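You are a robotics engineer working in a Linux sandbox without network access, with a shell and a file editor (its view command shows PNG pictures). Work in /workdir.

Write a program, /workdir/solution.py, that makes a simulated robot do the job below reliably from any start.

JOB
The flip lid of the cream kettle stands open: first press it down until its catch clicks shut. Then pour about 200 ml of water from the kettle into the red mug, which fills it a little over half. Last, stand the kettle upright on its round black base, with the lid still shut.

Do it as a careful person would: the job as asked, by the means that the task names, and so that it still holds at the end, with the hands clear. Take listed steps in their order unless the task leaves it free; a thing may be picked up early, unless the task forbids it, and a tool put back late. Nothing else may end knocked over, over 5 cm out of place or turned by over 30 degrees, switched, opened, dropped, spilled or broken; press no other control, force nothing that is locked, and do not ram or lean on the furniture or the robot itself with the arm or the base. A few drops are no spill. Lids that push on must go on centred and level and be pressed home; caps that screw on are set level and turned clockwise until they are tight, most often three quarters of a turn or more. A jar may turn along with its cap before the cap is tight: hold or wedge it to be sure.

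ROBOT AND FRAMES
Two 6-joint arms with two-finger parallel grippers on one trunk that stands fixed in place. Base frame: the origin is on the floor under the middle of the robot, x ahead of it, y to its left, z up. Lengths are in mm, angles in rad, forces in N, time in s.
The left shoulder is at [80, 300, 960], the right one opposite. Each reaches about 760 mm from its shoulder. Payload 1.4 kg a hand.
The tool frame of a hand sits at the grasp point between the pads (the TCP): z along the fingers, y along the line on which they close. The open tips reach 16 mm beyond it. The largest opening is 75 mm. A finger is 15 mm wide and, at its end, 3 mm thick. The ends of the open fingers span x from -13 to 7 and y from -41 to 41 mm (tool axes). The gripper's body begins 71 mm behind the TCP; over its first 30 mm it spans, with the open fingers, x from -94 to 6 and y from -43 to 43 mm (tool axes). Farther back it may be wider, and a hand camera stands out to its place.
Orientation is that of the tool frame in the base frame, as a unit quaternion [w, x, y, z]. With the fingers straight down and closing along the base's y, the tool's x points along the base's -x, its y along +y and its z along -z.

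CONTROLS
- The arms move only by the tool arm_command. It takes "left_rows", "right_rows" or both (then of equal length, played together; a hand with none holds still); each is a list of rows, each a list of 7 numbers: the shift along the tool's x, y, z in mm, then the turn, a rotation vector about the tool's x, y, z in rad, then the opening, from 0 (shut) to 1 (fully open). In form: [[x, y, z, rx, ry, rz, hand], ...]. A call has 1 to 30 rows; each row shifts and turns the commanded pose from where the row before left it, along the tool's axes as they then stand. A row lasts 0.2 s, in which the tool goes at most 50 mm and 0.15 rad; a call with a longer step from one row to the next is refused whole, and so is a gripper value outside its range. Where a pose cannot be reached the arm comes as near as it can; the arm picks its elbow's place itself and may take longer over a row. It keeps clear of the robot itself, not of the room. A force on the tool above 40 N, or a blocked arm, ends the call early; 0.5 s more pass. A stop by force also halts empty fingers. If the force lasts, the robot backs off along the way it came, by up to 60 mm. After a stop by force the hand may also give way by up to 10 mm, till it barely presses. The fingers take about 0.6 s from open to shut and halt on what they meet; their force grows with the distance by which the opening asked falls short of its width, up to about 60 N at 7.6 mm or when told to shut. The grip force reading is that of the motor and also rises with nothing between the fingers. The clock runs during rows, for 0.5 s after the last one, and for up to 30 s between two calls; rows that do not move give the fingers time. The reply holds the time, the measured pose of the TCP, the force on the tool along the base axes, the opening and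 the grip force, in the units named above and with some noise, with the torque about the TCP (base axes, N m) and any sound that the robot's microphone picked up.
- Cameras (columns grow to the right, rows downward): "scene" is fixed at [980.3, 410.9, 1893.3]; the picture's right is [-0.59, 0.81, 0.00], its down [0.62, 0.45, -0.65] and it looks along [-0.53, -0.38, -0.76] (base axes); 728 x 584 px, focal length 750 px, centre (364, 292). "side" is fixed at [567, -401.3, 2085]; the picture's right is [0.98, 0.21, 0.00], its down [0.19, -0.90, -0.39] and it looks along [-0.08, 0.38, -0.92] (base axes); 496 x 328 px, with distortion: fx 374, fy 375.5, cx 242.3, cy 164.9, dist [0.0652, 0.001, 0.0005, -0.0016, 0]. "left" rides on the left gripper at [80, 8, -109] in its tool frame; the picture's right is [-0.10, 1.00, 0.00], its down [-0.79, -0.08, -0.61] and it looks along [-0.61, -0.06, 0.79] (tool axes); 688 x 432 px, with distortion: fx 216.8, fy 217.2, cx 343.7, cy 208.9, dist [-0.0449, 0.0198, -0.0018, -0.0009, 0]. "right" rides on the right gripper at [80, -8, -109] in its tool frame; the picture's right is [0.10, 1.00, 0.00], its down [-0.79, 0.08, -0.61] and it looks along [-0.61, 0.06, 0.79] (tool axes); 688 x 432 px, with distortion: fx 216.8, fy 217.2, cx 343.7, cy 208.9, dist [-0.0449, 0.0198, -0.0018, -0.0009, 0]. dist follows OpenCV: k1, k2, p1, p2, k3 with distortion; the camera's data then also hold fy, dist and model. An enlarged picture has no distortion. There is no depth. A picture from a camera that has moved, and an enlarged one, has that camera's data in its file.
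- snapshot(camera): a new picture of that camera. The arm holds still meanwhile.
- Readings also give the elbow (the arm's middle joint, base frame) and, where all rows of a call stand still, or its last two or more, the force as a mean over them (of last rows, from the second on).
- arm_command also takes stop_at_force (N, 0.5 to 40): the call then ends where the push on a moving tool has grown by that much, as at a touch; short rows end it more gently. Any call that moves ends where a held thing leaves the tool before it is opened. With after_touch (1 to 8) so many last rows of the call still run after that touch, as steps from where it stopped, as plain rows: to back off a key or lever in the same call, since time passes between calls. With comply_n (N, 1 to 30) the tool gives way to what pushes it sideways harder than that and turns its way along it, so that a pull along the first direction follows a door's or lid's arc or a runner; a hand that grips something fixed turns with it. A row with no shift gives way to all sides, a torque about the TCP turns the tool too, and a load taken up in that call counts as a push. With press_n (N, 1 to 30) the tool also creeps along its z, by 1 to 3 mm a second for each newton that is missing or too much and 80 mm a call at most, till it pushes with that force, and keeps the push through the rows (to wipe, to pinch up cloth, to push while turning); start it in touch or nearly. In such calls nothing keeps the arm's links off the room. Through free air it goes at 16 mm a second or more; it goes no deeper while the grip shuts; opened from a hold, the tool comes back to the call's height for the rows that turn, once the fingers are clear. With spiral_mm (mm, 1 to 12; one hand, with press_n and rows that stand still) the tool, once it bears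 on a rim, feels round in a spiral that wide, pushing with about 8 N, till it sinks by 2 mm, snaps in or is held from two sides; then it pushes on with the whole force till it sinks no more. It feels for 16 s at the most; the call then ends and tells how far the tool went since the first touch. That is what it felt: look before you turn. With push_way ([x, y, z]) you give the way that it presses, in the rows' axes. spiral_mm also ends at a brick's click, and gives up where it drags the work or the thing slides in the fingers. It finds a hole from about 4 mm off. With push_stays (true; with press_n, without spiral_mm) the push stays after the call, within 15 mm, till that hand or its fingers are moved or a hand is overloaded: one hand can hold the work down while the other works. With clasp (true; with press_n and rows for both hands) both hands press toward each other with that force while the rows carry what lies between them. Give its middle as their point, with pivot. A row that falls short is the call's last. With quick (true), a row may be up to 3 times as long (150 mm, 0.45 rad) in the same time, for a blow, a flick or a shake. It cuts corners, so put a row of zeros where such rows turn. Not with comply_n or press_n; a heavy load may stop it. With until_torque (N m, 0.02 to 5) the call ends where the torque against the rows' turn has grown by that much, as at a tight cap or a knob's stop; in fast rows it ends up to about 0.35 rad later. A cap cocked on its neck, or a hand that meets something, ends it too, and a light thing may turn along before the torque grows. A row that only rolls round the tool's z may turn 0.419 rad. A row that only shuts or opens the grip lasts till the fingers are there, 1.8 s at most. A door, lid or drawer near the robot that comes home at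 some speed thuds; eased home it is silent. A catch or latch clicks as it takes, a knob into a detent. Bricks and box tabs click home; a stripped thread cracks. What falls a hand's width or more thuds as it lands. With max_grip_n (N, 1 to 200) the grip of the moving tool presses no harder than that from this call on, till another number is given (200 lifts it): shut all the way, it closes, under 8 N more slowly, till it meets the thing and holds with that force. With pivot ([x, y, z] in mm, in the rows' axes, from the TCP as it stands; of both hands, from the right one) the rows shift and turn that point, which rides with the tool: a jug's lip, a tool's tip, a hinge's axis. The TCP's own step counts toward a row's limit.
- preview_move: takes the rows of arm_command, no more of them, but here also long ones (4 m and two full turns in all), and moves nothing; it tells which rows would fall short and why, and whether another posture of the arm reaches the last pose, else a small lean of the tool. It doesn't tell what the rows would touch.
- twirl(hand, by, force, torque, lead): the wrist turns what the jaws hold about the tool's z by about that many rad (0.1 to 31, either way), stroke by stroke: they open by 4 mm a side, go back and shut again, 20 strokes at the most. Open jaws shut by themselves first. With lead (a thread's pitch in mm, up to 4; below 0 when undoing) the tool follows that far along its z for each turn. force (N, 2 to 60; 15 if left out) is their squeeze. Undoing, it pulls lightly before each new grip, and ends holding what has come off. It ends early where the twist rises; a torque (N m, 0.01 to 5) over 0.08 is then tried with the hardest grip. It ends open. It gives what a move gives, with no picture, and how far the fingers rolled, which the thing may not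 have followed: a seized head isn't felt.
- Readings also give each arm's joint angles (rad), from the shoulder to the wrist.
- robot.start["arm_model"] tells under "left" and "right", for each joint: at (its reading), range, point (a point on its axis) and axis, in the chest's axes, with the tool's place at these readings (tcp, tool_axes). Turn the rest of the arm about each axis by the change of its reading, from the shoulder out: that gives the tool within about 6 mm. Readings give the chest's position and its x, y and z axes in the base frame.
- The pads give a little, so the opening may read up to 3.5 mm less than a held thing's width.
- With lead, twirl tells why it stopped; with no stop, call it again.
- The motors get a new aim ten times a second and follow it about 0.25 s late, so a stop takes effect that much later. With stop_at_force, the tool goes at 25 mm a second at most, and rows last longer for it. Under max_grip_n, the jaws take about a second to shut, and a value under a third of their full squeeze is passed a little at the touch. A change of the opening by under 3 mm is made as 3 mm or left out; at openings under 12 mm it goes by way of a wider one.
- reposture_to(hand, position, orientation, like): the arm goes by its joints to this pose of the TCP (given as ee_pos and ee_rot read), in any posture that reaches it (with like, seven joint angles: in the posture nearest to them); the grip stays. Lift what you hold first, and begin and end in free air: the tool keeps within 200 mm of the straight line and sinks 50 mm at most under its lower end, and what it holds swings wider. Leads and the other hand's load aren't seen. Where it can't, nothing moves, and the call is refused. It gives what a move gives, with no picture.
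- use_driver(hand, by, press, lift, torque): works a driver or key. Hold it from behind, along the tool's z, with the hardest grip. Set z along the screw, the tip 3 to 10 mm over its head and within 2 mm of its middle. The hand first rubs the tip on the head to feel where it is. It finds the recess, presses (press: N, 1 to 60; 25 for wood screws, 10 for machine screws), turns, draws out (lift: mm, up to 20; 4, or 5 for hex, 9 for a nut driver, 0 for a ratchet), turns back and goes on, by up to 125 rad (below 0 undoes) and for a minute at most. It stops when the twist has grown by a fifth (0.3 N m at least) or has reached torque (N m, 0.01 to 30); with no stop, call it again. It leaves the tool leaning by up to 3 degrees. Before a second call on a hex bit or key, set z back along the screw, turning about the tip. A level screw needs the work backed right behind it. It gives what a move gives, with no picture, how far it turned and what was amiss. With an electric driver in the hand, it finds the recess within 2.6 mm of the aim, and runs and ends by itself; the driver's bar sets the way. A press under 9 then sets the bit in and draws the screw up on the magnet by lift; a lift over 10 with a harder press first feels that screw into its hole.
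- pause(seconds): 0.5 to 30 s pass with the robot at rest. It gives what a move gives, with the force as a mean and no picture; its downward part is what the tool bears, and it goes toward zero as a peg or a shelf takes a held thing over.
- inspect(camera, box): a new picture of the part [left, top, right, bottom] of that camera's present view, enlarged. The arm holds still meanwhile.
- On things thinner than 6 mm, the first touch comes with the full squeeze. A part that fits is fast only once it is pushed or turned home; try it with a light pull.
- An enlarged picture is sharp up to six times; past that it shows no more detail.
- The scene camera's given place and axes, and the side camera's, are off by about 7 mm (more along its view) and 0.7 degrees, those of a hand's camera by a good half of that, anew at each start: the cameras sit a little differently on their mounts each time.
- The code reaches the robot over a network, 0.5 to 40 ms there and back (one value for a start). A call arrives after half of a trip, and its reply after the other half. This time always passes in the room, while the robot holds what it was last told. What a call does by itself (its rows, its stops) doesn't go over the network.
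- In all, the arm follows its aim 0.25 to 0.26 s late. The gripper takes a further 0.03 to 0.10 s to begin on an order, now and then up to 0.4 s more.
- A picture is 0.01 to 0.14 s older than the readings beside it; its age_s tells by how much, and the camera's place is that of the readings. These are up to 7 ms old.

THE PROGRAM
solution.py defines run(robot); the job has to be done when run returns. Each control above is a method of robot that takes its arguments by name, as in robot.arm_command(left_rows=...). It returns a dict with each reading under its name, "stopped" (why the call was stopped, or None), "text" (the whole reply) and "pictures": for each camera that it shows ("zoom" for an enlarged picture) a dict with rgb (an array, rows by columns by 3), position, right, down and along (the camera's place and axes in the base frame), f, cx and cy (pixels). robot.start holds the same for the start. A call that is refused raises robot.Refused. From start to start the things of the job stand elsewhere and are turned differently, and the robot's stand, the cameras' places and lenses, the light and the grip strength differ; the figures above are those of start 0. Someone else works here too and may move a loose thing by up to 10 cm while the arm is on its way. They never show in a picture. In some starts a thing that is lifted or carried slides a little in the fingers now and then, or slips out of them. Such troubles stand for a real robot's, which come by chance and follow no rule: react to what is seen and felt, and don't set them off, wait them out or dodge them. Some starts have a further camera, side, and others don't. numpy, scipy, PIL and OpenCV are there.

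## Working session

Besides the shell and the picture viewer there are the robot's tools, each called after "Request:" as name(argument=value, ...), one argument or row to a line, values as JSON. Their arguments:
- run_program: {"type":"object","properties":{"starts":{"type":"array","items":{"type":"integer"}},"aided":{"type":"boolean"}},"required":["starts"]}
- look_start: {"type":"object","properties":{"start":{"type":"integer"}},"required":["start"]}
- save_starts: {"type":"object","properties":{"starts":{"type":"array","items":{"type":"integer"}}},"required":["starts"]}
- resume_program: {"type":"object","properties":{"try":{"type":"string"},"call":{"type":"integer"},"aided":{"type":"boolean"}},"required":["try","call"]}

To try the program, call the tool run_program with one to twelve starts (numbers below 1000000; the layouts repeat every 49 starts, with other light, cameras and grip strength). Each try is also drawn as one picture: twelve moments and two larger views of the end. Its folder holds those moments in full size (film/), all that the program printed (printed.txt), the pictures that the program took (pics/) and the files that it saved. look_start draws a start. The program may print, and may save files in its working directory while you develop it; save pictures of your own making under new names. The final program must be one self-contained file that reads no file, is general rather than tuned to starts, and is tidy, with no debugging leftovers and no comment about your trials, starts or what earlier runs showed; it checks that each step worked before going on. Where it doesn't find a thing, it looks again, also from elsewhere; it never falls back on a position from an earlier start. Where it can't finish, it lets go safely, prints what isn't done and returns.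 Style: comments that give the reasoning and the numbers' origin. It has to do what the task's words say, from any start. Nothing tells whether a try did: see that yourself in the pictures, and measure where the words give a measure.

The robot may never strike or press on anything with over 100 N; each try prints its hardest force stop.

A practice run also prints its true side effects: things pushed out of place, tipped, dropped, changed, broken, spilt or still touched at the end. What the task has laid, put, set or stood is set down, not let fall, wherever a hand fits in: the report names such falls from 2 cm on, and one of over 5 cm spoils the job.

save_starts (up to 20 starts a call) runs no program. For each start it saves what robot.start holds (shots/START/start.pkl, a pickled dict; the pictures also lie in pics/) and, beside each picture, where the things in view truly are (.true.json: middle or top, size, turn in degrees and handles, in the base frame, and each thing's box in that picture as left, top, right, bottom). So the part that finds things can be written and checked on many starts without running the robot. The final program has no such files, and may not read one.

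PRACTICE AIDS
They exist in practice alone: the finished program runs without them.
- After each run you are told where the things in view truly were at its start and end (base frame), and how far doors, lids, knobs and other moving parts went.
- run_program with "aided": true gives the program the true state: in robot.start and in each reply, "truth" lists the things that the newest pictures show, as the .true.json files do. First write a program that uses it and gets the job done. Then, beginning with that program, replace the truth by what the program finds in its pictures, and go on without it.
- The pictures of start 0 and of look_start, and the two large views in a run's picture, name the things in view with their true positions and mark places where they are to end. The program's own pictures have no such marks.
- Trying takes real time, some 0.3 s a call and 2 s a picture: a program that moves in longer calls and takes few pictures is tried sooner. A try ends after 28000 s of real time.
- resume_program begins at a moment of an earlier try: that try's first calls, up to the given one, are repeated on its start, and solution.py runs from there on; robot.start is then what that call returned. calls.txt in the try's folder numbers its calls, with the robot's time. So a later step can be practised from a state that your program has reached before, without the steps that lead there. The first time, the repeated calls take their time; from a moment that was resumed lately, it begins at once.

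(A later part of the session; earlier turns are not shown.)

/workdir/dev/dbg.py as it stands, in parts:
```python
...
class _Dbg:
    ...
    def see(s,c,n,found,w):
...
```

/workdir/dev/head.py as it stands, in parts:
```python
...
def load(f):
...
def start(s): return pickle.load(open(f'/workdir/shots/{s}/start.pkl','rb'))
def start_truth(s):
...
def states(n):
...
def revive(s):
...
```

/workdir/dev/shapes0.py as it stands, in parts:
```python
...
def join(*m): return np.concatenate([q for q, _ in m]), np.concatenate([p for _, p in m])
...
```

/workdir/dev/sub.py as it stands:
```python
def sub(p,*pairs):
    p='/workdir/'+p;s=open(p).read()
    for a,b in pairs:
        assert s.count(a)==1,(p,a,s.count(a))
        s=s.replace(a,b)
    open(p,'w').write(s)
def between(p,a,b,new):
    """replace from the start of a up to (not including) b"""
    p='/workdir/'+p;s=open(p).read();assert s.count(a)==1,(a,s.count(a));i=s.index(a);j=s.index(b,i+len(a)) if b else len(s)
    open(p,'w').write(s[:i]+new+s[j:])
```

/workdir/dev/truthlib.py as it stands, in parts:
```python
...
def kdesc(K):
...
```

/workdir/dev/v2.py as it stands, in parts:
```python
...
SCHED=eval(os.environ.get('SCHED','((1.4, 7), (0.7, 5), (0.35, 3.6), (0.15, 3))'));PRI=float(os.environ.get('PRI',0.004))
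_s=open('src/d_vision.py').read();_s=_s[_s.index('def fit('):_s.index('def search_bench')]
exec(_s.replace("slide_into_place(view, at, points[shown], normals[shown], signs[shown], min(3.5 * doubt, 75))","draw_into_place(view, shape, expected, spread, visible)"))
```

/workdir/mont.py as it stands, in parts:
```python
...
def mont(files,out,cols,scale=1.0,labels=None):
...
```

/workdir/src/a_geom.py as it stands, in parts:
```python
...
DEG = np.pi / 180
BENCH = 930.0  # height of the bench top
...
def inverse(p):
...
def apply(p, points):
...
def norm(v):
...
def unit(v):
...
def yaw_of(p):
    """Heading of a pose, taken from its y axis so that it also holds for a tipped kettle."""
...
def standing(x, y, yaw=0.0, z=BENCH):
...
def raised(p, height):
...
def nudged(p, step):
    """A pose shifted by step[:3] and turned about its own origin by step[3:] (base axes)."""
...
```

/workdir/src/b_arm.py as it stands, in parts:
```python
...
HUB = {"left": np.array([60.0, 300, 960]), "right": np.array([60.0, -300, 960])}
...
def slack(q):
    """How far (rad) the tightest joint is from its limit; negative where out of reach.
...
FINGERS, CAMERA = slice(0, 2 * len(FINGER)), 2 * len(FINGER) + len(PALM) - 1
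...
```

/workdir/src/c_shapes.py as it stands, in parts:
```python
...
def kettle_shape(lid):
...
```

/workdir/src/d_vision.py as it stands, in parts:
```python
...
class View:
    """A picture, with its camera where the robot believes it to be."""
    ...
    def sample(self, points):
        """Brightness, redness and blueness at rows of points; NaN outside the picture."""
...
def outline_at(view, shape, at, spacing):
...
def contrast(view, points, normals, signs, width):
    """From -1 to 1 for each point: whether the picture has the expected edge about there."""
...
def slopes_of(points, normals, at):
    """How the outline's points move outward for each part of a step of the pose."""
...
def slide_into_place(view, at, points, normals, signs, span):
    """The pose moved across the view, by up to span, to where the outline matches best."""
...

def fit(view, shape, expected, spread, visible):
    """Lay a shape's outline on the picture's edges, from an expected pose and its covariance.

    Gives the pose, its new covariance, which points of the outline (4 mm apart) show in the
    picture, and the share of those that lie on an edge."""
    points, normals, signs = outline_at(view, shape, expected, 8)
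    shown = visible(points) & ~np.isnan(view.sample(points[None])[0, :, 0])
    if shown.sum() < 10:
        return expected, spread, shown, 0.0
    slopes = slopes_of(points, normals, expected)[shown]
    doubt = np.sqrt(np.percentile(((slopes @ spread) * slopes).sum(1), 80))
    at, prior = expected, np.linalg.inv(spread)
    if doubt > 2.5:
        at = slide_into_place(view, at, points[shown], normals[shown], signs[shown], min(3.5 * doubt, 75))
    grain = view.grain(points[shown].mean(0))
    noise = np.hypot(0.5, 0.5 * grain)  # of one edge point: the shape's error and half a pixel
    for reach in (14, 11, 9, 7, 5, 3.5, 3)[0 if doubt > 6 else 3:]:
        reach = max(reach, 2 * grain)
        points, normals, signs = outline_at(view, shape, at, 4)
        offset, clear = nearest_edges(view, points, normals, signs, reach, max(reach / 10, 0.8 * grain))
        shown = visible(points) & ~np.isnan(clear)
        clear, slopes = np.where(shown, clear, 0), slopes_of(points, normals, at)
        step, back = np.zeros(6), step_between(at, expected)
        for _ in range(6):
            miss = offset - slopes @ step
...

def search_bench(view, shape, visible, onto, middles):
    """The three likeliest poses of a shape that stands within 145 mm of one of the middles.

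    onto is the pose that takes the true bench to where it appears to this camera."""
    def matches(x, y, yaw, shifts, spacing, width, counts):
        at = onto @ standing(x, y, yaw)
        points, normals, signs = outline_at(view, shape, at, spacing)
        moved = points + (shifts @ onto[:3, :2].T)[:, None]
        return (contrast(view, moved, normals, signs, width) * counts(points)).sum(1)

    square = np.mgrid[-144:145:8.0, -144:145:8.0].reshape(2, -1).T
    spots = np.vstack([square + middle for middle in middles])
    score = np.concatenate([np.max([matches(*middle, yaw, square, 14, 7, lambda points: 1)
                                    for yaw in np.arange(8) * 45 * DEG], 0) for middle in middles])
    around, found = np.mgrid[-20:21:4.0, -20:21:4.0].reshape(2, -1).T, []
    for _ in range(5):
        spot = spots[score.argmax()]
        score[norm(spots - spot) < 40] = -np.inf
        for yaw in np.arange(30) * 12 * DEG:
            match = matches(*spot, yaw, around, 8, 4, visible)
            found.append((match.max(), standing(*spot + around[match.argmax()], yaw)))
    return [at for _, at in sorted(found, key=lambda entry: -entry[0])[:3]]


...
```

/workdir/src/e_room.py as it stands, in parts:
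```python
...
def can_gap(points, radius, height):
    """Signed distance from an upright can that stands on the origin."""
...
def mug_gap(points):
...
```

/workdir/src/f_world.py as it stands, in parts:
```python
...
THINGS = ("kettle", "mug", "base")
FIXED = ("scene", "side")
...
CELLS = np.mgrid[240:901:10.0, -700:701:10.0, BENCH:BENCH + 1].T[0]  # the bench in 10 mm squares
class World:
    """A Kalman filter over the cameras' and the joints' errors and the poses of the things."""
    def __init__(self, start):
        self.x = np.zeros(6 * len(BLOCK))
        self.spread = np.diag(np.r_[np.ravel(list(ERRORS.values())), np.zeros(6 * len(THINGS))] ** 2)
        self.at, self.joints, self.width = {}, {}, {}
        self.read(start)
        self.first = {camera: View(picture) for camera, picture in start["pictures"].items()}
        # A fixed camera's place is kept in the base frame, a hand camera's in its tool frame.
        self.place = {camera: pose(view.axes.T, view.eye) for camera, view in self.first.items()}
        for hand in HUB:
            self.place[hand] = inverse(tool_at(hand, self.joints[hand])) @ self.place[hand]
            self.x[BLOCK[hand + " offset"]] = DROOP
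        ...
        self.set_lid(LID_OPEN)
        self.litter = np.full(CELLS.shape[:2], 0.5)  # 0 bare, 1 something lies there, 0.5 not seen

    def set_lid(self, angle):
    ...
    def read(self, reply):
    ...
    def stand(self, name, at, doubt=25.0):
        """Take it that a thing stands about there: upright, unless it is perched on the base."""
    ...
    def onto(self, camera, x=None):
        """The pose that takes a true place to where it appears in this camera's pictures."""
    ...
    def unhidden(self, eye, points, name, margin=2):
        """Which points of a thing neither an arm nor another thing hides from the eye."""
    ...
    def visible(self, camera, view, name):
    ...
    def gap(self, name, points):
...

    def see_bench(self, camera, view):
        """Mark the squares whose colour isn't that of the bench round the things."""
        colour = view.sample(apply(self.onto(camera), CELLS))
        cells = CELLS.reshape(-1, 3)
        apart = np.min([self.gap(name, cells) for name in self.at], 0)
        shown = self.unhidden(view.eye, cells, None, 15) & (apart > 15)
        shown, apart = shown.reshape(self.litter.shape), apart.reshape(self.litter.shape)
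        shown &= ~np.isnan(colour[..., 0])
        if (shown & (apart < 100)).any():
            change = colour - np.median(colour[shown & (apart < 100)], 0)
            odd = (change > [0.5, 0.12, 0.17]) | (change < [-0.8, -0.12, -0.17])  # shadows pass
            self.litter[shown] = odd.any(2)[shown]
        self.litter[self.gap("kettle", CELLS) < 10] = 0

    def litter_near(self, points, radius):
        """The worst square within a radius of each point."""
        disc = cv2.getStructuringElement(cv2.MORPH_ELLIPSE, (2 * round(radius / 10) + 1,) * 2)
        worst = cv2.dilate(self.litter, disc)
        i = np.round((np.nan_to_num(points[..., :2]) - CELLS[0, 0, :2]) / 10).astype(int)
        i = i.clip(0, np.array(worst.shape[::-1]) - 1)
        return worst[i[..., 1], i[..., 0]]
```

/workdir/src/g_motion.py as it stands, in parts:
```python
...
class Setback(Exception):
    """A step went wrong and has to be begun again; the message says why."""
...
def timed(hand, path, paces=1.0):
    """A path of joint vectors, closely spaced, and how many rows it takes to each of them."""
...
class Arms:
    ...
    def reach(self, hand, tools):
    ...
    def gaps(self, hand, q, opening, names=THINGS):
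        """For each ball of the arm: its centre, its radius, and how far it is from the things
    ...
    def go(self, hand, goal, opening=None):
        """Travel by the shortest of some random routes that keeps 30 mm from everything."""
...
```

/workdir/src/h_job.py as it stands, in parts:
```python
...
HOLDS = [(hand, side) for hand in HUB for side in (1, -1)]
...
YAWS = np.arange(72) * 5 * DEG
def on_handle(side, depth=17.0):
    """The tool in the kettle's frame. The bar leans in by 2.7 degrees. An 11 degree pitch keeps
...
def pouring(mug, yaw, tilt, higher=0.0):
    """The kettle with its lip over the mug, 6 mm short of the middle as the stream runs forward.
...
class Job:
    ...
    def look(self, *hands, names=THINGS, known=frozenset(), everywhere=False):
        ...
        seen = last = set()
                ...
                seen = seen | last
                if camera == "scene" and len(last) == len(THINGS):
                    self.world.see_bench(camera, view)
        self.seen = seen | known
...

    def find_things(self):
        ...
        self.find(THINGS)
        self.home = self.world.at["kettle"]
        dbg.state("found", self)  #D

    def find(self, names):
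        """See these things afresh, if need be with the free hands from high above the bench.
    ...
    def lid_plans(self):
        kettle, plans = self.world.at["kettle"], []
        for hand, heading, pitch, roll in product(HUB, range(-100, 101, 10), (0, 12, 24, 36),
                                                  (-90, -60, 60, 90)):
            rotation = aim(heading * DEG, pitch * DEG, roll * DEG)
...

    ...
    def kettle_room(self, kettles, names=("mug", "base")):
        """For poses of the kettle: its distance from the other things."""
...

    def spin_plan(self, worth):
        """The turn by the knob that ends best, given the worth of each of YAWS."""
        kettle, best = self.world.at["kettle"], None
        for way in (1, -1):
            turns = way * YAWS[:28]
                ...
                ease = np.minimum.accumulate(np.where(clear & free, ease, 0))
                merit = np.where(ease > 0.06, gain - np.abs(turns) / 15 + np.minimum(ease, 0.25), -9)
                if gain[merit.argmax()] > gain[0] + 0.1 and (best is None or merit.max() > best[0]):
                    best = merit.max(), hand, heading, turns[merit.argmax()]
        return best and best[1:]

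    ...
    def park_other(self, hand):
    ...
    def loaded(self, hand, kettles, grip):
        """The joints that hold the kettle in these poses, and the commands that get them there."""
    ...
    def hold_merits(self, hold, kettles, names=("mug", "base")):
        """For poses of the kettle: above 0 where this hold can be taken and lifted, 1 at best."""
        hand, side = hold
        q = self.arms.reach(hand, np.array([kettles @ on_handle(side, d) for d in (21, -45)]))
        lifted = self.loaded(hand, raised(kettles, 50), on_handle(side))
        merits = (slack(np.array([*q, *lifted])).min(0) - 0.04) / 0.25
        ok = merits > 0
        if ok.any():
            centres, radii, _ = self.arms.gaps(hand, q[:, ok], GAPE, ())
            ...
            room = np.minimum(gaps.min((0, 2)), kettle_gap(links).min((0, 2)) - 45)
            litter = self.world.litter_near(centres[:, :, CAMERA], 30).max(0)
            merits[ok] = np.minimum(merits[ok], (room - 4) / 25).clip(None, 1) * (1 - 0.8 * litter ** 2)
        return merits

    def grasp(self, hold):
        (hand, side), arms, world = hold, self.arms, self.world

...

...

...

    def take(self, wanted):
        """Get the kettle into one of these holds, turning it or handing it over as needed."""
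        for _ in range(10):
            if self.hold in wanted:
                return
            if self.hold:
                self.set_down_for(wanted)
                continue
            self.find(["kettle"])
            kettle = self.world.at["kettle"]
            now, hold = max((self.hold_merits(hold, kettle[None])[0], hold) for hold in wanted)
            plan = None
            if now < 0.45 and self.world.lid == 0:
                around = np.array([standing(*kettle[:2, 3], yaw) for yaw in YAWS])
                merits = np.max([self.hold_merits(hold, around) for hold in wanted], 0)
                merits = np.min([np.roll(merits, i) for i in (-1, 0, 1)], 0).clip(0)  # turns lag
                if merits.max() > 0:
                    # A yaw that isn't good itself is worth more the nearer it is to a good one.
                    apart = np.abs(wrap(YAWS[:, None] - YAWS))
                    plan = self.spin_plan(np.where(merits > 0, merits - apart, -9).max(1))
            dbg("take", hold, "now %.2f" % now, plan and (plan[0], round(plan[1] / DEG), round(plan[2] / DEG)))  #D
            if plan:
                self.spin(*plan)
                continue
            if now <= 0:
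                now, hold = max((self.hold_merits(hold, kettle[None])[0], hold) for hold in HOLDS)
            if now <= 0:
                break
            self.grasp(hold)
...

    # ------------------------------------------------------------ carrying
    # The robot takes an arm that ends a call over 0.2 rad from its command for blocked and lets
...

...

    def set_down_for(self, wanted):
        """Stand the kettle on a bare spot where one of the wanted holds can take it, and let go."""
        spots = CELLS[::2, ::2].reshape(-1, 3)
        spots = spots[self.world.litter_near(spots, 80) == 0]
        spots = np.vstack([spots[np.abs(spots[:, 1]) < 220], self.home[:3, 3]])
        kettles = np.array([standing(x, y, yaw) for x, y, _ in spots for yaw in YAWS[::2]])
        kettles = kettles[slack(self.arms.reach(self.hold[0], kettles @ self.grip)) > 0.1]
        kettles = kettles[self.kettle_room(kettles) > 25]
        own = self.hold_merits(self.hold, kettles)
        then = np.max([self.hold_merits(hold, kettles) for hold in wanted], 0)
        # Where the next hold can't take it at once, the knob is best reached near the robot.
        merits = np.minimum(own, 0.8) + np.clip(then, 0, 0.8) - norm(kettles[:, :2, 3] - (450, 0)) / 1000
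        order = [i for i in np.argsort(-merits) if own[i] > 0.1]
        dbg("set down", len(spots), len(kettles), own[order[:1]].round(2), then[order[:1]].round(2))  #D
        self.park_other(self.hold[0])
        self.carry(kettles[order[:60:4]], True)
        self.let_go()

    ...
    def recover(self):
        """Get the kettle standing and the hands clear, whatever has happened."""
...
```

```bash
cd /workdir && cat > t.py <<'EOF'
exec(open('dev/sub.py').read())
between('src/d_vision.py','def slide_into_place(','    noise = np.hypot(0.5','''def shown_outline(view, shape, at, visible):
    """A coarse outline without the points that are hidden or outside the picture."""
    outline = outline_at(view, shape, at, 8)
    shown = visible(outline[0]) & ~np.isnan(view.sample(outline[0][None])[0, :, 0])
    return [part[shown] for part in outline]


def draw_into_place(view, shape, expected, spread, visible):
    """The best matching of some thousand random poses, drawn ever closer round the best so far."""
    chance, root = np.random.default_rng(0), np.linalg.cholesky(spread)
    at, best = expected, np.zeros((1, 6))
    for scatter, width in ((1.3, 5), (0.8, 4), (0.4, 3), (0.2, 2.5)):
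        points, normals, signs = shown_outline(view, shape, at, visible)
        if len(points) < 10:
            break
        draws = np.resize(best, (1500, 6)) + chance.normal(0, scatter, (1500, 6))
        steps = (draws - best[0])[:, None] @ root.T
        moved = points + steps[..., :3] + np.cross(steps[..., 3:], points - at[:3, 3])
        score = contrast(view, moved, normals, signs, width).mean(1) - 0.002 * norm(draws) ** 2
        best = draws[np.argsort(-score)[:25]]
        at = nudged(expected, root @ best[0])
    return at


def fit(view, shape, expected, spread, visible):
    """Lay a shape's outline on the picture's edges, from an expected pose and its covariance.

    Gives the pose, its new covariance, which points of the outline (4 mm apart) show in the
    picture, and the share of those that lie on an edge."""
    points, normals, _ = shown_outline(view, shape, expected, visible)
    if len(points) < 10:
        return expected, spread, np.zeros(1, bool), 0.0
    slopes = slopes_of(points, normals, expected)
    doubt = np.sqrt(np.percentile(((slopes @ spread) * slopes).sum(1), 80))
    at = draw_into_place(view, shape, expected, spread, visible) if doubt > 2.5 else expected
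    grain, prior = view.grain(points.mean(0)), np.linalg.inv(spread)
''')
EOF
python t.py; sed -i 's/    outline = outline_at(view, shape, at, 8)/    parts = outline_at(view, shape, at, 8)/; s/visible(outline\[0\]) \& ~np.isnan(view.sample(outline\[0\]\[None\])/visible(parts[0]) \& ~np.isnan(view.sample(parts[0][None])/; s/for part in outline\]/for part in parts]/' src/d_vision.py; export OMP_NUM_THREADS=1; python dev/conv2.py
cat > dev/v3.py <<'EOF'
_s=open('src/d_vision.py').read();_s=_s[_s.index('def fit('):_s.index('def search_bench')]
exec(_s.replace("(14, 11, 9, 7, 5, 3.5, 3)[0 if doubt > 6 else 3:]","(9, 7, 5, 3.5, 3)[0 if doubt > 6 else 1:]"))
EOF
python dev/conv2.py dev/v3.py
```

```text
n 320 start err 32 good 246 false 71 false>8 12 worse q 2 miss 3 time 0.32
n 320 start err 32 good 241 false 76 false>8 16 worse q 8 miss 3 time 0.30
```

```bash
cd /workdir && cat > t.py <<'EOF'
exec(open('dev/sub.py').read())
sub('src/f_world.py',
('''        self.litter = np.full(CELLS.shape[:2], 0.5)  # 0 bare, 1 something lies there, 0.5 not seen
''','''        self.bare = np.zeros(CELLS.shape[:2])  # for each square: the looks for, less those against
'''))
between('src/f_world.py','    def see_bench(self, camera, view):','        i = np.round((np.nan_to_num','''    def see_bench(self, camera, view):
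        """Note which squares have the colour that the bench has round the things."""
        colours = view.sample(apply(self.onto(camera), CELLS))
        steep = unit(view.eye - CELLS)[..., 2] > 0.4
        index = np.flatnonzero(steep & ~np.isnan(colours[..., 0]))
        cells, colours = CELLS.reshape(-1, 3)[index], colours.reshape(-1, 3)[index]
        apart = np.min([self.gap(name, cells) for name in self.at], 0)
        shown = self.unhidden(view.eye, cells, None, 15) & (apart > 15)
        if (shown & (apart < 100)).sum() > 150:
            change = colours - np.median(colours[shown & (apart < 100)], 0)
            odd = (change > [0.5, 0.12, 0.17]) | (change < [-0.8, -0.12, -0.17])  # shadows pass
            self.bare.flat[index] += shown * np.where(odd.any(1), -1, 1)
        self.bare[self.gap("kettle", CELLS) < 15] = 9

    def litter_near(self, points, radius):
        """The worst square within a radius of each point: 0 bare, 0.5 unseen, 1 taken."""
        disc = cv2.getStructuringElement(cv2.MORPH_ELLIPSE, (2 * round(radius / 10) + 1,) * 2)
        worst = cv2.dilate(0.5 - 0.5 * np.sign(self.bare), disc)
''')
EOF
python t.py; cat > t.py <<'EOF'
exec(open('dev/head.py').read())
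ims=[];lab=[]
for run in ('35_37','35_34','32_23','35_31'):
    S=states(run)
    for cams in (('scene',),('scene','left','right'),('scene','side','left','right')):
        bare=np.zeros(CELLS.shape[:2]);t=time.time();n=0
        for s in S:
            if s['calls']>16: break
            if len(s['world']['at'])<3: continue
            j=revive(s);w=j.world;w.bare=bare
            if n==0:
                j0=dict(w.joints);st=start(int(run[3:]));w2=copy.deepcopy(w);w2.read(st);w2.bare=bare
                for c in cams: w2.see_bench(c,w.first[c])
            n+=1
            if s['camera'] in cams and s['kind']=='snapshot': w.see_bench(s['camera'],View(load(s['file'])))
        im=np.where(bare[...,None]>0,[0,180,0],np.where(bare[...,None]<0,[0,0,255],[90,90,90])).astype(np.uint8)
        im[w.litter_near(CELLS,80)==0]=[255,255,255]
        ims.append(cv2.resize(im.transpose(1,0,2)[::-1,::-1],None,fx=3.3,fy=3.3,interpolation=cv2.INTER_NEAREST));lab.append(run+' %d cams'%len(cams));print(n,time.time()-t)
mont(ims,'v/a.png',3,1,lab)
EOF
python t.py
```

```text
6 1.8563940525054932
6 2.415327310562134
6 2.655113935470581
6 2.7057690620422363
6 2.959256649017334
6 3.2251577377319336
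8 3.611973524093628
8 4.114262819290161
8 4.594802141189575
6 2.529371500015259
6 2.8794071674346924
6 3.087573289871216
```

View /workdir/v/a.png

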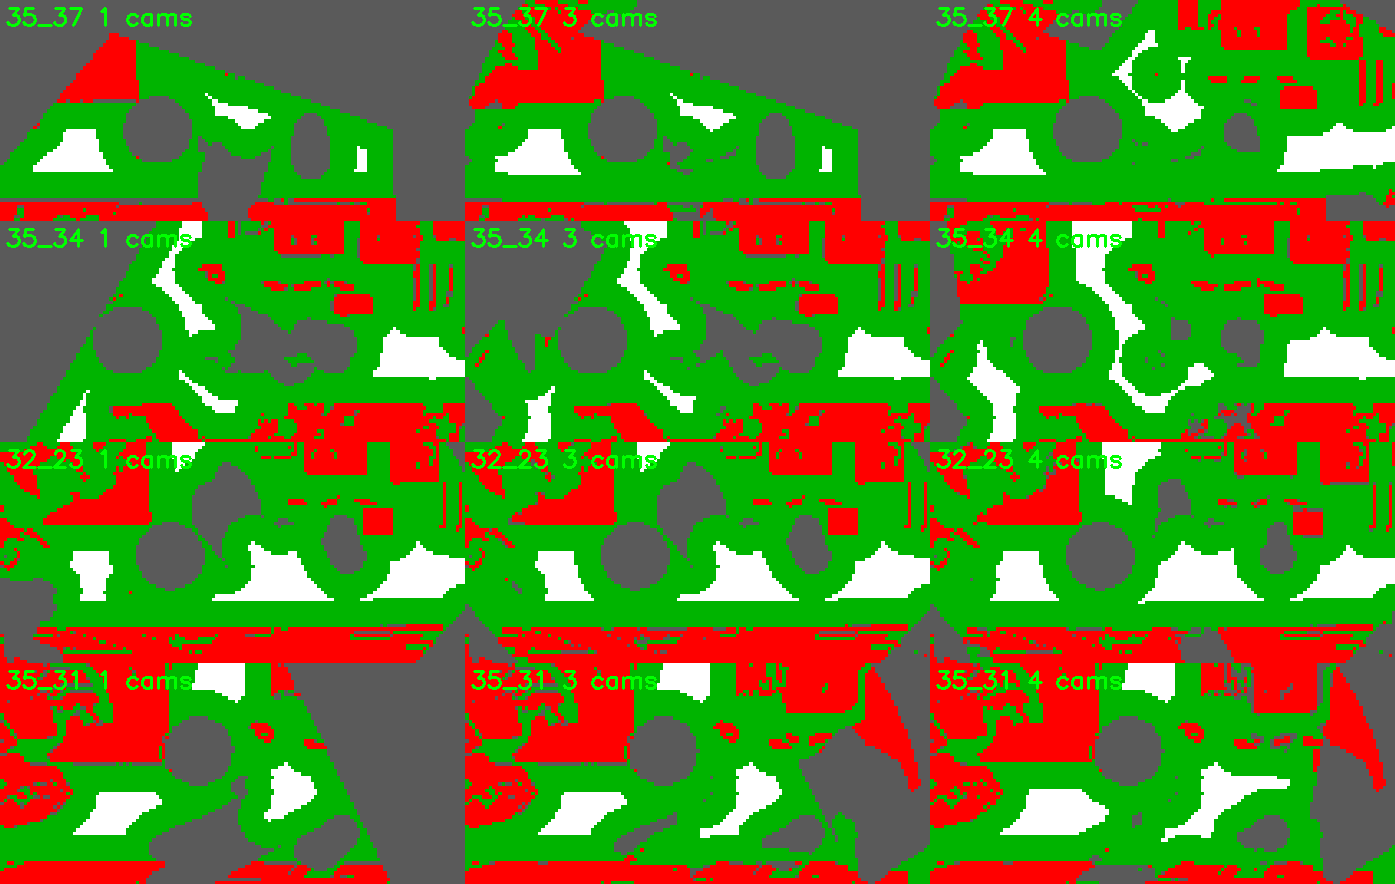

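```bash
cd /workdir && cat > dev/mkmap.py <<'EOF'
exec(open('dev/head.py').read())
# world-frame map of the bench; offsets from the third drawer / sponge
OFF={}
for s in range(39):
    th={}
    for f in sorted(glob.glob(f'/workdir/shots/{s}/pics/*.true.json')):
        for t in json.load(open(f))['things']: th.setdefault(t['name'],t)
    if 'bench sponge' in th: c=th['bench sponge']['centre'];OFF[s]=(c[0]-650,c[1]+450)
    elif 'assembly bench third drawer' in th: c=th['assembly bench third drawer']['centre'];OFF[s]=(c[0]-556,c[1]-200)
    else: print(s,list(th));OFF[s]=(50,100)
print(OFF)
M=np.zeros(CELLS.shape[:2])
for s in range(39):
    w=World(start(s))
    for n,T in start_truth(s).items(): w.stand(n,T,1)
    for c in FIXED:
        for n in THINGS: w.see(c,w.first[c],n)
        w.see_bench(c,w.first[c])
    dx,dy=OFF[s];M+=cv2.warpAffine(np.sign(w.bare),np.float32([[1,0,-dx/10],[0,1,-dy/10]]),M.shape[::-1])
M[:,CELLS[0,:,0]<350]=-1
pickle.dump((OFF,np.sign(M)),open('dev/map.pkl','wb'))
im=np.where(M[...,None]>0,[0,180,0],np.where(M[...,None]<0,[0,0,255],[90,90,90])).astype(np.uint8)
cv2.imwrite('v/a.png',cv2.resize(im.transpose(1,0,2)[::-1,::-1],None,fx=5,fy=5,interpolation=cv2.INTER_NEAREST))
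EOF
python dev/mkmap.py
```

```text
{0: (0.0, 100.0), 1: (0.0, -50.0), 2: (0.0, 0.0), 3: (0.0, 0.0), 4: (0.0, 100.0), 5: (-50.0, -50.0), 6: (0.0, -50.0), 7: (-50.0, 0.0), 8: (0.0, -50.0), 9: (-50.0, 0.0), 10: (0.0, 0.0), 11: (100.0, 100.0), 12: (0.0, -50.0), 13: (0.0, 50.0), 14: (100.0, 100.0), 15: (100.0, 100.0), 16: (0.0, 50.0), 17: (0.0, 100.0), 18: (0.0, 0.0), 19: (-50.0, 50.0), 20: (-50.0, 50.0), 21: (0.0, 0.0), 22: (50.0, 0.0), 23: (0.0, 0.0), 24: (0.0, 0.0), 25: (100.0, 100.0), 26: (0.0, 0.0), 27: (0.0, 0.0), 28: (0.0, 0.0), 29: (0.0, 50.0), 30: (0.0, -50.0), 31: (-50.0, -50.0), 32: (0.0, 50.0), 33: (0.0, 0.0), 34: (0.0, 100.0), 35: (-50.0, 50.0), 36: (50.0, 50.0), 37: (-50.0, 50.0), 38: (0.0, -50.0)}
```

View /workdir/v/a.png

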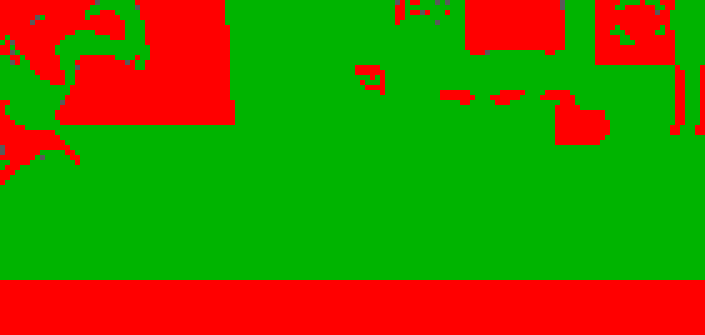

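```bash
cd /workdir && cat > t.py <<'EOF'
exec(open('dev/sub.py').read())
between('src/f_world.py','    def litter_near(self, points, radius):','        i = np.round((np.nan_to_num','''    def litter_near(self, points, radius):
        """How many squares round each point are taken; twenty unseen ones count as one."""
        disc = cv2.getStructuringElement(cv2.MORPH_ELLIPSE, (2 * round(radius / 10) + 1,) * 2)
        counts = cv2.filter2D((self.bare < 0) + (self.bare == 0) / 20, -1, disc.astype(float))
''')
sub('src/f_world.py',('return worst[i[..., 1], i[..., 0]]','return counts[i[..., 1], i[..., 0]]'),('np.array(worst.shape[::-1])','np.array(counts.shape[::-1])'))
sub('src/h_job.py',
('''            litter = self.world.litter_near(centres[:, :, CAMERA], 30).max(0)
            merits[ok] = np.minimum(merits[ok], (room - 4) / 25).clip(None, 1) * (1 - 0.8 * litter ** 2)
''','''            litter = self.world.litter_near(centres[:, :, CAMERA], 30).max(0).clip(max=4)
            merits[ok] = np.minimum(merits[ok], (room - 4) / 25).clip(max=1) * (1 - 0.2 * litter)
'''),
('spots = spots[self.world.litter_near(spots, 80) == 0]','spots = spots[self.world.litter_near(spots, 80) < 1.9]'),
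('''                if camera == "scene" and len(last) == len(THINGS):
''','''                if len(seen) == len(THINGS) and not self.hold:
'''),
('''        self.home = self.world.at["kettle"]
''','''        self.home = self.world.at["kettle"]
        if "side" in self.world.place:
            self.world.see_bench("side", self.snapshot("side"))
'''))
EOF
python t.py
cat > dev/sim.py <<'EOF'
exec(open('/workdir/dev/head.py').read())
from multiprocessing import Pool
OFF,MAP=pickle.load(open('/workdir/dev/map.pkl','rb'))
class Q:
    L=[]
    def __call__(s,*a): s.L.append(' '.join(map(str,a)))
    def state(s,tag,job,goal=None): s.L.append(tag+' '+kdesc(job.world.at['kettle'])[:32])
    def __getattr__(s,n): return lambda *a,**k:None
dbg=Q()
class Refused(Exception): pass
def layout(s,v):
    T=start_truth(s);rng=np.random.default_rng(1000*v+s);dx,dy=OFF[s]
    if v==0: return T
    for _ in range(999):
        U={}
        for n,P in T.items():
            if v%2: U[n]=standing(*(P[:2,3]+rng.normal(0,20,2)),rng.uniform(-np.pi,np.pi))
            else: U[n]=P
        if v%2==0:
            n=rng.choice(['kettle','kettle','mug','base']);a=rng.uniform(0,7);U[n]=standing(*(T[n][:2,3]+rng.uniform(50,100)*np.array([np.cos(a),np.sin(a)])),yaw_of(T[n])+rng.normal(0,.2))
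        k,m,b=(U[n][:2,3] for n in THINGS)
        H=kettle_shape(0)[0].mean(1)
        if mug_gap(apply(inverse(U['mug'])@U['kettle'],H)).min()<15 or norm(k-m)<(185 if v%2 else 150) or norm(k-b)<(220 if v%2 else 190): continue
        if can_gap(apply(inverse(U['base'])@U['kettle'],H),90,25).min()<10: continue
        if min(k[0]-80,m[0]-40,b[0]-90)<350+dx or m[0]>640+dx or max(k[0],b[0])>730+dx: continue
        return U
class SimJob(Job):
    def __init__(j,s,v,side):
        r=type('R',(),{})();r.start=copy.deepcopy(start(s));r.Refused=Refused
        if not side: del r.start['pictures']['side']
        Job.__init__(j,r);w=j.world;a=j.arms;w.x[:]=0;j.n=dict(grasp=0,spin=0,carry=0,look=0);j.hit=99;j.rng=np.random.default_rng(v)
        dx,dy=OFF[s];j.true=cv2.warpAffine(MAP,np.float32([[1,0,dx/10],[0,1,dy/10]]),MAP.shape[::-1],borderMode=cv2.BORDER_REPLICATE)
        for n,T in layout(s,v).items(): w.at[n]=T
        def play(hand,path,paces=1.0,opening=None):
            if opening is not None: a.opening[hand]=opening
            fine,rows=timed(hand,[a.command[hand],*path],paces)
            if np.isnan(fine).any(): raise RuntimeError('nan')
            if not j.hold:
                g=a.gaps(hand,fine,a.opening[hand],('mug','base'))[2].min()
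                if g<j.hit: j.hit=g;j.hitat=len(dbg.L)
            a.command[hand]=w.joints[hand]=fine[-1];w.width[hand]=max(75*a.opening[hand],21)
            if j.sweeping and len(path)==1 and paces==0.3: a.clicked=True
            return True
        a.play=play;a.pause=lambda s:None;j.sweeping=False;j.ml=0;j.cache={}
        def stand(name,at,doubt=0): w.at[name]=standing(*at[:2,3],yaw_of(at),at[2,3] if at[2,3]>BENCH+10 else BENCH)
        w.stand=stand;w.see_fingers=lambda *a:None;w.see_bench=j.see_bench
    def see_bench(j,c,view):
        w=j.world
        if c in HUB: return
        key=(c,tuple(np.r_[w.at['kettle'][:2,3]/30,yaw_of(w.at['kettle'])].round()))
        if j.cache.get(key,0)>1: return
        j.cache[key]=j.cache.get(key,0)+1
        view=w.first[c];index=np.flatnonzero(~np.isnan(view.sample(CELLS)[...,0])&(abs(CELLS[...,1])<420));cells=CELLS.reshape(-1,3)[index]
        apart=np.min([w.gap(n,cells) for n in w.at],0);shown=w.unhidden(view.eye,cells,None,15)&(apart>15)
        w.bare.flat[index]+=shown*j.true.flat[index];w.bare[w.gap('kettle',CELLS)<15]=9
    def snapshot(j,c): j.n['look']+=1
    def enlarged(j,*a): pass
    def study(j,camera,view,names,known=(),everywhere=False): return set(names)
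    def check_lid(j): pass
    def sweep_lid(j,*a): j.sweeping=True;Job.sweep_lid(j,*a);j.sweeping=False
    def grasp(j,h): j.n['grasp']+=1;return Job.grasp(j,h)
    def spin(j,hand,heading,angle): j.n['spin']+=1;return Job.spin(j,hand,heading,angle-np.sign(angle)*j.rng.uniform(1,5)*DEG)
    def carry_plan(j,goal,land): j.goal=goal;return Job.carry_plan(j,goal,land)
    def carry(j,*a): j.n['carry']+=1;return Job.carry(j,*a)
    def hop(j,seat): j.goal=seat;Job.hop(j,seat)
    def tip(j,yaw,tilt,pace): Job.tip(j,yaw,tilt,pace);j.goal=pouring(j.world.at['mug'],yaw,tilt);j.ml=max(j.ml,min((tilt/DEG-74)*20,203))
    def dose(j,yaw,camera):
        for t in (70,76,82,88): j.tip(yaw,t*DEG,.2)
    def gauge(j,c): j.water=j.ml;return j.ml
    def follow(j,doubt,names=THINGS):
        w=j.world;h=j.hold[0];w.at['kettle']=j.goal if j.aloft else nudged(j.goal,np.r_[j.rng.normal(0,2,2),0,0,0,j.rng.normal(0,1.5*DEG)]);q=j.arms.reach(h,w.at['kettle']@j.grip)
        if not np.isnan(q).any(): w.joints[h]=q
        j.seen=set(THINGS)
def sim(arg,show=False):
    s,v,side=arg;dbg.L.clear();t=time.time();j=SimJob(s,v,side);tr=[]
    steps=[j.find_things,j.shut_lid,j.pour,j.put_on_base]
    for _ in range(3):
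        try:
            while steps: steps[0]();steps.pop(0)
            break
        except Setback as e: tr.append(str(e));dbg('SETBACK',e)
        except Exception as e:
            import traceback;tr.append('CRASH '+traceback.format_exc()[-300:]);break
        try: j.recover()
        except Setback as e: tr.append('clear: '+str(e))
    if show: print('\n'.join(dbg.L));print({n:(T[:2,3].round().tolist(),round(yaw_of(T)/DEG)) for n,T in layout(s,v).items()},j.hit,j.hitat)
    return arg,len(steps),j.n,tr,j.hit,time.time()-t
if __name__=='__main__':
    if sys.argv[1]=='one': print(sim(tuple(map(int,sys.argv[2:5])),True));sys.exit()
    args=eval(sys.argv[2]) if sys.argv[1]=='list' else [(s,v,(s+v)%2) for v in eval(sys.argv[1]) for s in range(39)]
    R=[]
    with Pool(2) as p:
        for r in p.imap(sim,args):
            R.append(r)
            if r[1] or r[3] or r[2]['grasp']>3 or r[2]['spin']>4 or r[4]<0: print(r[0],'left',r[1],r[2],sorted(set(r[3])),'hit %.0f'%r[4],flush=True)
    print(len(R),'failed',sum(r[1]>0 for r in R),{k:round(np.mean([r[2][k] for r in R]),2) for k in R[0][2]},'t %.0f'%np.mean([r[5] for r in R]))
EOF
export OMP_NUM_THREADS=1; time python dev/sim.py one 37 0 1 | cut -c1-150
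```

```text
found [522. -40. 930.] yaw 164.0 tilt 
lid plan 44 right True [ 0.75  0.63 -0.21] [ 0.64 -0.77 -0.  ]
approach ['base', 'kettle', 'mug'] [522. -40. 930.] yaw 164.0 tilt 
swept click=True [522. -40. 930.] yaw 164.0 tilt 
take ('right', 1) now -36.16 None
approach ['base', 'kettle', 'mug'] [522. -40. 930.] yaw 164.0 tilt 
grasp w 21.0 slid -3 [522. -40. 930.] yaw 164.0 tilt 
set down 167 579 [1.] [-36.16]
carried [460.  20. 930.] yaw -179.0 tilt
let go [460.  20. 930.] yaw -179.0 tilt
take ('right', 1) now -36.16 ('right', -20, 110)
approach ['base', 'kettle', 'mug'] [460.  20. 930.] yaw -179.0 tilt
pinch w 21.0 [460.  20. 930.] yaw -179.0 tilt
spun [460.  20. 930.] yaw -70.1 tilt 
take ('right', 1) now 1.00 None
approach ['base', 'kettle', 'mug'] [460.  20. 930.] yaw -70.1 tilt 
grasp w 21.0 slid -3 [460.  20. 930.] yaw -70.1 tilt 
pour 0.127 226.0
carried [ 349. -388. 1084.] yaw -134.0 t
{'kettle': ([522.0, -40.0], 164), 'mug': ([499.0, -233.0], 5), 'base': ([513.0, 230.0], 42)} 35.49158213135436 16
((37, 0, 1), 2, {'grasp': 2, 'spin': 1, 'carry': 2, 'look': 32}, ['CRASH                ~~~~~~~~^^\n  File "<string>", line 627, in pour\n  File "<str
real	0m3.410s
user	0m2.740s
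sys	0m0.469s
```

```bash
cd /workdir && sed -i 's/^from multiprocessing import Pool$/from multiprocessing import Pool\nimport copy as cp;from copy import copy/; s/copy.deepcopy(start(s))/start(s)/' dev/sim.py; export OMP_NUM_THREADS=1; python dev/sim.py one 37 0 1 | tail -12 | cut -c1-250; time python dev/sim.py '[0,1,2]'
```

```text
carried [ 349. -388. 1084.] yaw -134.0 t
poured scene 203 0 [ 348. -389. 1061.] yaw -134.0 t
seat [ 164.5  618.6 -114.5]
base {('left', 1): np.float64(1.0), ('left', -1): np.float64(1.0), ('right', 1): np.float64(0.91), ('right', -1): np.float64(0.91)}
carried [512. 231. 946.] yaw -78.0 tilt 
seat [ 1.1 -0.7  0. ]
seated? [ 1.1 -0.7  0. ] lean 0.0 True
let go [512. 231. 946.] yaw -78.0 tilt 
end [ 1.1 -0.7  0. ] [512. 231. 946.] yaw -78.0 tilt 
seated? [ 1.1 -0.7  0. ] lean 0.0 False
{'kettle': ([522.0, -40.0], 164), 'mug': ([499.0, -233.0], 5), 'base': ([513.0, 230.0], 42)} 35.49158213135436 16
((37, 0, 1), 0, {'grasp': 2, 'spin': 1, 'carry': 3, 'look': 37}, [], np.float64(35.49158213135436), 2.8509087562561035)
(11, 0, 1) left 0 {'grasp': 3, 'spin': 5, 'carry': 4, 'look': 73} [] hit 34
(0, 1, 1) left 3 {'grasp': 0, 'spin': 0, 'carry': 0, 'look': 5} ["can't get hold of the kettle's handle"] hit 99
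(10, 1, 1) left 0 {'grasp': 1, 'spin': 4, 'carry': 2, 'look': 46} ["can't get hold of the kettle's handle"] hit 59
(10, 2, 0) left 3 {'grasp': 0, 'spin': 0, 'carry': 0, 'look': 4} ["can't get hold of the kettle's handle"] hit 98
(11, 2, 1) left 2 {'grasp': 14, 'spin': 2, 'carry': 14, 'look': 173} ["can't get hold of the kettle's handle"] hit 23
(30, 2, 0) left 3 {'grasp': 0, 'spin': 0, 'carry': 0, 'look': 4} ["can't get hold of the kettle's handle"] hit 99
(32, 2, 0) left 2 {'grasp': 0, 'spin': 1, 'carry': 0, 'look': 15} ["can't get hold of the kettle's handle"] hit 99
117 failed 5 {'grasp': np.float64(1.64), 'spin': np.float64(1.44), 'carry': np.float64(2.6), 'look': np.float64(35.83)} t 3
real	2m40.581s
user	4m56.769s
sys	0m17.663s
```

```bash
cd /workdir && export OMP_NUM_THREADS=1; for a in "11 0 1" "0 1 1" "10 1 1" "10 2 0" "11 2 1" "30 2 0" "32 2 0"; do echo "== $a"; python dev/sim.py one $a > /tmp/o.txt; grep -E '^(take|lid|set|carried|spun|SETB|go)' /tmp/o.txt | uniq | head -12 | cut -c1-70 | paste -sd'|'; grep '^{' /tmp/o.txt; done
```

```text
== 11 0 1
lid plan 11 right True [0.94 0.34 0.  ] [-0.3   0.81 -0.5 ]|take ('right', 1) now -36.16 ('right', 5, 45)|spun [632.  18. 930.] yaw -167.5 tilt|take ('right', 1) now -36.16 ('right', 35, 15)|spun [632.  18. 930.] yaw -154.6 tilt|take ('right', 1) now -36.16 None|set down 226 1145 [0.84] [-36.16]|carried [621.   0. 930.] yaw 179.2 tilt |take ('right', 1) now -36.16 ('left', -60, 70)|spun [621.   0. 930.] yaw -115.5 tilt|take ('right', 1) now 0.20 ('left', -50, 45)|spun [621.   0. 930.] yaw -73.9 tilt 
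{'kettle': ([632.0, 18.0], 151), 'mug': ([596.0, -280.0], -121), 'base': ([562.0, 294.0], -28)} 33.95188333263921 17
== 0 1 1
take ('right', 1) now -36.16 None|SETBACK can't get hold of the kettle's handle|take ('right', 1) now -36.16 None|SETBACK can't get hold of the kettle's handle|take ('right', 1) now -36.16 None|SETBACK can't get hold of the kettle's handle
== 10 1 1
lid plan 7 right True [0.94 0.34 0.  ] [-0.3   0.81 -0.5 ]|take ('right', 1) now -36.16 ('right', 15, 20)|spun [649.  18. 930.] yaw 167.3 tilt |take ('right', 1) now -36.16 ('right', 15, 20)|spun [649.  18. 930.] yaw -177.5 tilt|take ('right', 1) now -36.16 ('right', 25, 10)|spun [649.  18. 930.] yaw -169.1 tilt|take ('right', 1) now -36.16 None|SETBACK can't get hold of the kettle's handle|take ('right', 1) now -36.16 ('left', -50, 55)|spun [649.  18. 930.] yaw -118.9 tilt|take ('right', 1) now 1.00 None
{'kettle': ([649.0, 18.0], 150), 'mug': ([478.0, -282.0], 89), 'base': ([468.0, 206.0], -150)} 59.2897447747071 33
== 10 2 0
take ('right', 1) now -36.16 None|SETBACK can't get hold of the kettle's handle|take ('right', 1) now -36.16 None|SETBACK can't get hold of the kettle's handle|take ('right', 1) now -36.16 None|SETBACK can't get hold of the kettle's handle
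{'kettle': ([695.0, 70.0], -76), 'mug': ([500.0, -294.0], -60), 'base': ([459.0, 179.0], -40)} 98.31372784504379 0
== 11 2 1
lid plan 11 right True [0.94 0.34 0.  ] [-0.3   0.81 -0.5 ]|take ('right', 1) now -36.16 ('right', 5, 45)|spun [632.  18. 930.] yaw -166.0 tilt|take ('right', 1) now -36.16 ('right', 35, 15)|spun [632.  18. 930.] yaw -153.2 tilt|take ('right', 1) now -36.16 None|set down 199 882 [0.83] [-36.16]|carried [619.  -5. 930.] yaw -177.3 tilt|take ('right', 1) now -36.16 None|set down 199 882 [0.83] [-36.16]|carried [622.  -1. 930.] yaw -178.8 tilt|take ('right', 1) now -36.16 None
{'kettle': ([632.0, 18.0], 151), 'mug': ([580.0, -197.0], -129), 'base': ([562.0, 294.0], -28)} 22.786831277939342 42
== 30 2 0
take ('right', 1) now -36.16 None|SETBACK can't get hold of the kettle's handle|take ('right', 1) now -36.16 None|SETBACK can't get hold of the kettle's handle|take ('right', 1) now -36.16 None|SETBACK can't get hold of the kettle's handle
== 32 2 0
lid plan 19 right True [ 0.96 -0.17 -0.21] [-0.17 -0.98 -0.  ]|take ('right', 1) now -3.56 ('right', -25, 15)|spun [563. -74. 930.] yaw -131.5 tilt|take ('right', 1) now -0.07 None|SETBACK can't get hold of the kettle's handle|take ('right', 1) now -0.07 None|SETBACK can't get hold of the kettle's handle|take ('right', 1) now -0.07 None|SETBACK can't get hold of the kettle's handleTraceback (most recent call last):
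  File "/workdir/dev/sim.py", line 90, in <module>
    if sys.argv[1]=='one': print(sim(tuple(map(int,sys.argv[2:5])),True));sys.exit()
                                 ~~~^^^^^^^^^^^^^^^^^^^^^^^^^^^^^^^^^^^^
  File "/workdir/dev/sim.py", line 87, in sim
    if show: print('\n'.join(dbg.L));print({n:(T[:2,3].round().tolist(),round(yaw_of(T)/DEG)) for n,T in layout(s,v).items()},j.hit,j.hitat)
                                                                                                                                    ^^^^^^^
AttributeError: 'SimJob' object has no attribute 'hitat'
Traceback (most recent call last):
  File "/workdir/dev/sim.py", line 90, in <module>
    if sys.argv[1]=='one': print(sim(tuple(map(int,sys.argv[2:5])),True));sys.exit()
                                 ~~~^^^^^^^^^^^^^^^^^^^^^^^^^^^^^^^^^^^^
  File "/workdir/dev/sim.py", line 87, in sim
    if show: print('\n'.join(dbg.L));print({n:(T[:2,3].round().tolist(),round(yaw_of(T)/DEG)) for n,T in layout(s,v).items()},j.hit,j.hitat)
                                                                                                                                    ^^^^^^^
AttributeError: 'SimJob' object has no attribute 'hitat'
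Traceback (most recent call last):
  File "/workdir/dev/sim.py", line 90, in <module>
    if sys.argv[1]=='one': print(sim(tuple(map(int,sys.argv[2:5])),True));sys.exit()
                                 ~~~^^^^^^^^^^^^^^^^^^^^^^^^^^^^^^^^^^^^
  File "/workdir/dev/sim.py", line 87, in sim
    if show: print('\n'.join(dbg.L));print({n:(T[:2,3].round().tolist(),round(yaw_of(T)/DEG)) for n,T in layout(s,v).items()},j.hit,j.hitat)
                                                                                                                                    ^^^^^^^
AttributeError: 'SimJob' object has no attribute 'hitat'
```

```bash
cd /workdir && cat > t.py <<'EOF'
exec(open('dev/sub.py').read())
sub('src/h_job.py',
('''        q = self.arms.reach(hand, np.array([kettles @ on_handle(side, d) for d in (21, -45)]))
        lifted = self.loaded(hand, raised(kettles, 50), on_handle(side))
        merits = (slack(np.array([*q, *lifted])).min(0) - 0.04) / 0.25
''','''        q = self.arms.reach(hand, np.array([kettles @ on_handle(side, d) for d in (21, -45)]))
        outside = self.arms.reach(hand, raised(kettles @ on_handle(side, -65), 30))
        lifted = self.loaded(hand, raised(kettles, 50), on_handle(side))
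        merits = (slack(np.array([*q, outside, *lifted])).min(0) - 0.04) / 0.25
'''),
('''    def grasp(self, hold):
''','''    def prospects(self, holds, spots):
        """For the kettle on each spot at each of YAWS: its pose, the merit of the best of these
        holds, and the merit that turning it by the knob leads to, less 0.1 for each 50 degrees."""
        kettles = np.array([[standing(x, y, yaw) for yaw in YAWS] for x, y in spots])
        merits = np.max([self.hold_merits(hold, kettles) for hold in holds], 0)
        worth = np.min([np.roll(merits, i, 1) for i in (-1, 0, 1)], 0)  # a turn lags a little
        worth, free = np.where(worth > 0, 0.7 + worth, 0), self.kettle_room(kettles) > 4
        for _ in YAWS:
            beside = np.maximum(np.roll(worth, 1, 1), np.roll(worth, -1, 1))
            worth = np.maximum(worth, beside - 0.01) * free
        return kettles, merits, worth - 0.7

    def grasp(self, hold):
'''),
('''    def spin_plan(self, worth):
        """The turn by the knob that ends best, given the worth of each of YAWS."""
        kettle, best = self.world.at["kettle"], None
''','''    def spin_plan(self, holds):
        """The turn by the knob that best prepares one of these holds, if any does."""
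        kettle, best = self.world.at["kettle"], None
        worth = self.prospects(holds, [kettle[:2, 3]])[2][0]
'''),
('''                merit = np.where(ease > 0.06, gain - np.abs(turns) / 15 + np.minimum(ease, 0.25), -9)
                if gain[merit.argmax()] > gain[0] + 0.1 and (best is None or merit.max() > best[0]):
                    best = merit.max(), hand, heading, turns[merit.argmax()]
''','''                merit = gain - np.abs(turns) / 30 + np.minimum(ease, 0.25) / 6
                merit[(ease < 0.06) | (gain < gain[0] + 0.025)] = -9
                if merit.max() > (best[0] if best else -9):
                    best = merit.max(), hand, heading, turns[merit.argmax()]
'''),
('''        for hand, heading, pitch, roll in product(HUB, range(-100, 101, 10), (0, 12, 24, 36),
''','''        for hand, heading, pitch, roll in product(HUB, range(-100, 101, 10), range(-12, 37, 12),
'''))
between('src/h_job.py','    def take(self, wanted):','    # ------------------------------------------------------------ carrying','''    def take(self, wanted):
        """Get the kettle into one of these holds, turning it or handing it over as needed."""
        holds, balked = wanted, dict.fromkeys(HOLDS, 0)
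        for _ in range(16):
            if self.hold and self.hold not in wanted:
                self.set_down_for(wanted)
                holds, balked = wanted, dict.fromkeys(HOLDS, 0)
            if not self.hold:
                self.find(["kettle"])
                kettle = self.world.at["kettle"][None]
                merit, hold = max((self.hold_merits(hold, kettle)[0] - 0.3 * balked[hold], hold)
                                  for hold in holds)
                plan = merit < 0.45 and not self.world.lid and self.spin_plan(holds)
                dbg("take", hold, "now %.2f" % merit, plan and (plan[0], round(plan[1] / DEG), round(plan[2] / DEG)))  #D
                if plan:
                    self.spin(*plan)
                elif merit > 0:
                    self.grasp(hold)
                    balked[hold] += 1
                elif holds != HOLDS:  # any hold will do to stand it elsewhere
                    holds = HOLDS
                else:
                    break
            if self.hold in wanted:
                return
        raise Setback("can't get hold of the kettle's handle")

''')
between('src/h_job.py','    def set_down_for(self, wanted):','        self.park_other(self.hold[0])\n        self.carry(kettles[order','''    def set_down_for(self, wanted):
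        """Stand the kettle on a bare spot where one of the wanted holds can take it, and let go."""
        world, spots = self.world, CELLS[::3, ::3].reshape(-1, 3)[:, :2]
        # The floor may have the bench's colour, but the things' feet show how far the bench comes.
        edge = min(self.home[0, 3] - 74, world.at["mug"][0, 3] - 34, world.at["base"][0, 3] - 89)
        spots = spots[(world.litter_near(spots, 80) < 1.9) & (np.abs(spots[:, 1]) < 220)
                      & (spots[:, 0] > edge + 35) & (spots[:, 0] < 680)]
        kettles, then, later = self.prospects(wanted, [*spots, self.home[:2, 3]])
        own = self.hold_merits(self.hold, kettles)
        # The knob is best reached near the robot, and on the middle line by either hand.
        far = norm(kettles[..., :2, 3] - (450, 0)) / 1000
        then = np.maximum(np.where(then > 0.1, then.clip(max=0.8), -1), later / 2 - 0.2 - 2 * far)
        merits = own.clip(max=0.8) + then - far
        merits[(own < 0.05) | (self.kettle_room(kettles) < 25)] = np.nan
        order = np.argsort(-merits, None)[:min(120, np.isfinite(merits).sum()):8]
        dbg("set down", len(spots), own.flat[order[:1]].round(2), then.flat[order[:1]].round(2))  #D
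''')
sub('src/h_job.py',('self.carry(kettles[order[:60:4]], True)','self.carry(kettles.reshape(-1, 4, 4)[order], True)'))
EOF
python t.py; sed -i 's/j.hit=99;/j.hit=j.hitat=99;/' dev/sim.py; export OMP_NUM_THREADS=1; time python dev/sim.py '[0,1,2]'
```

```text
(10, 2, 0) left 3 {'grasp': 0, 'spin': 0, 'carry': 0, 'look': 4} ["can't get hold of the kettle's handle"] hit 98
(30, 2, 0) left 3 {'grasp': 0, 'spin': 0, 'carry': 0, 'look': 4} ["can't get hold of the kettle's handle"] hit 99
117 failed 2 {'grasp': np.float64(1.62), 'spin': np.float64(1.52), 'carry': np.float64(2.61), 'look': np.float64(36.26)} t 3
real	3m11.675s
user	5m52.680s
sys	0m22.073s
```

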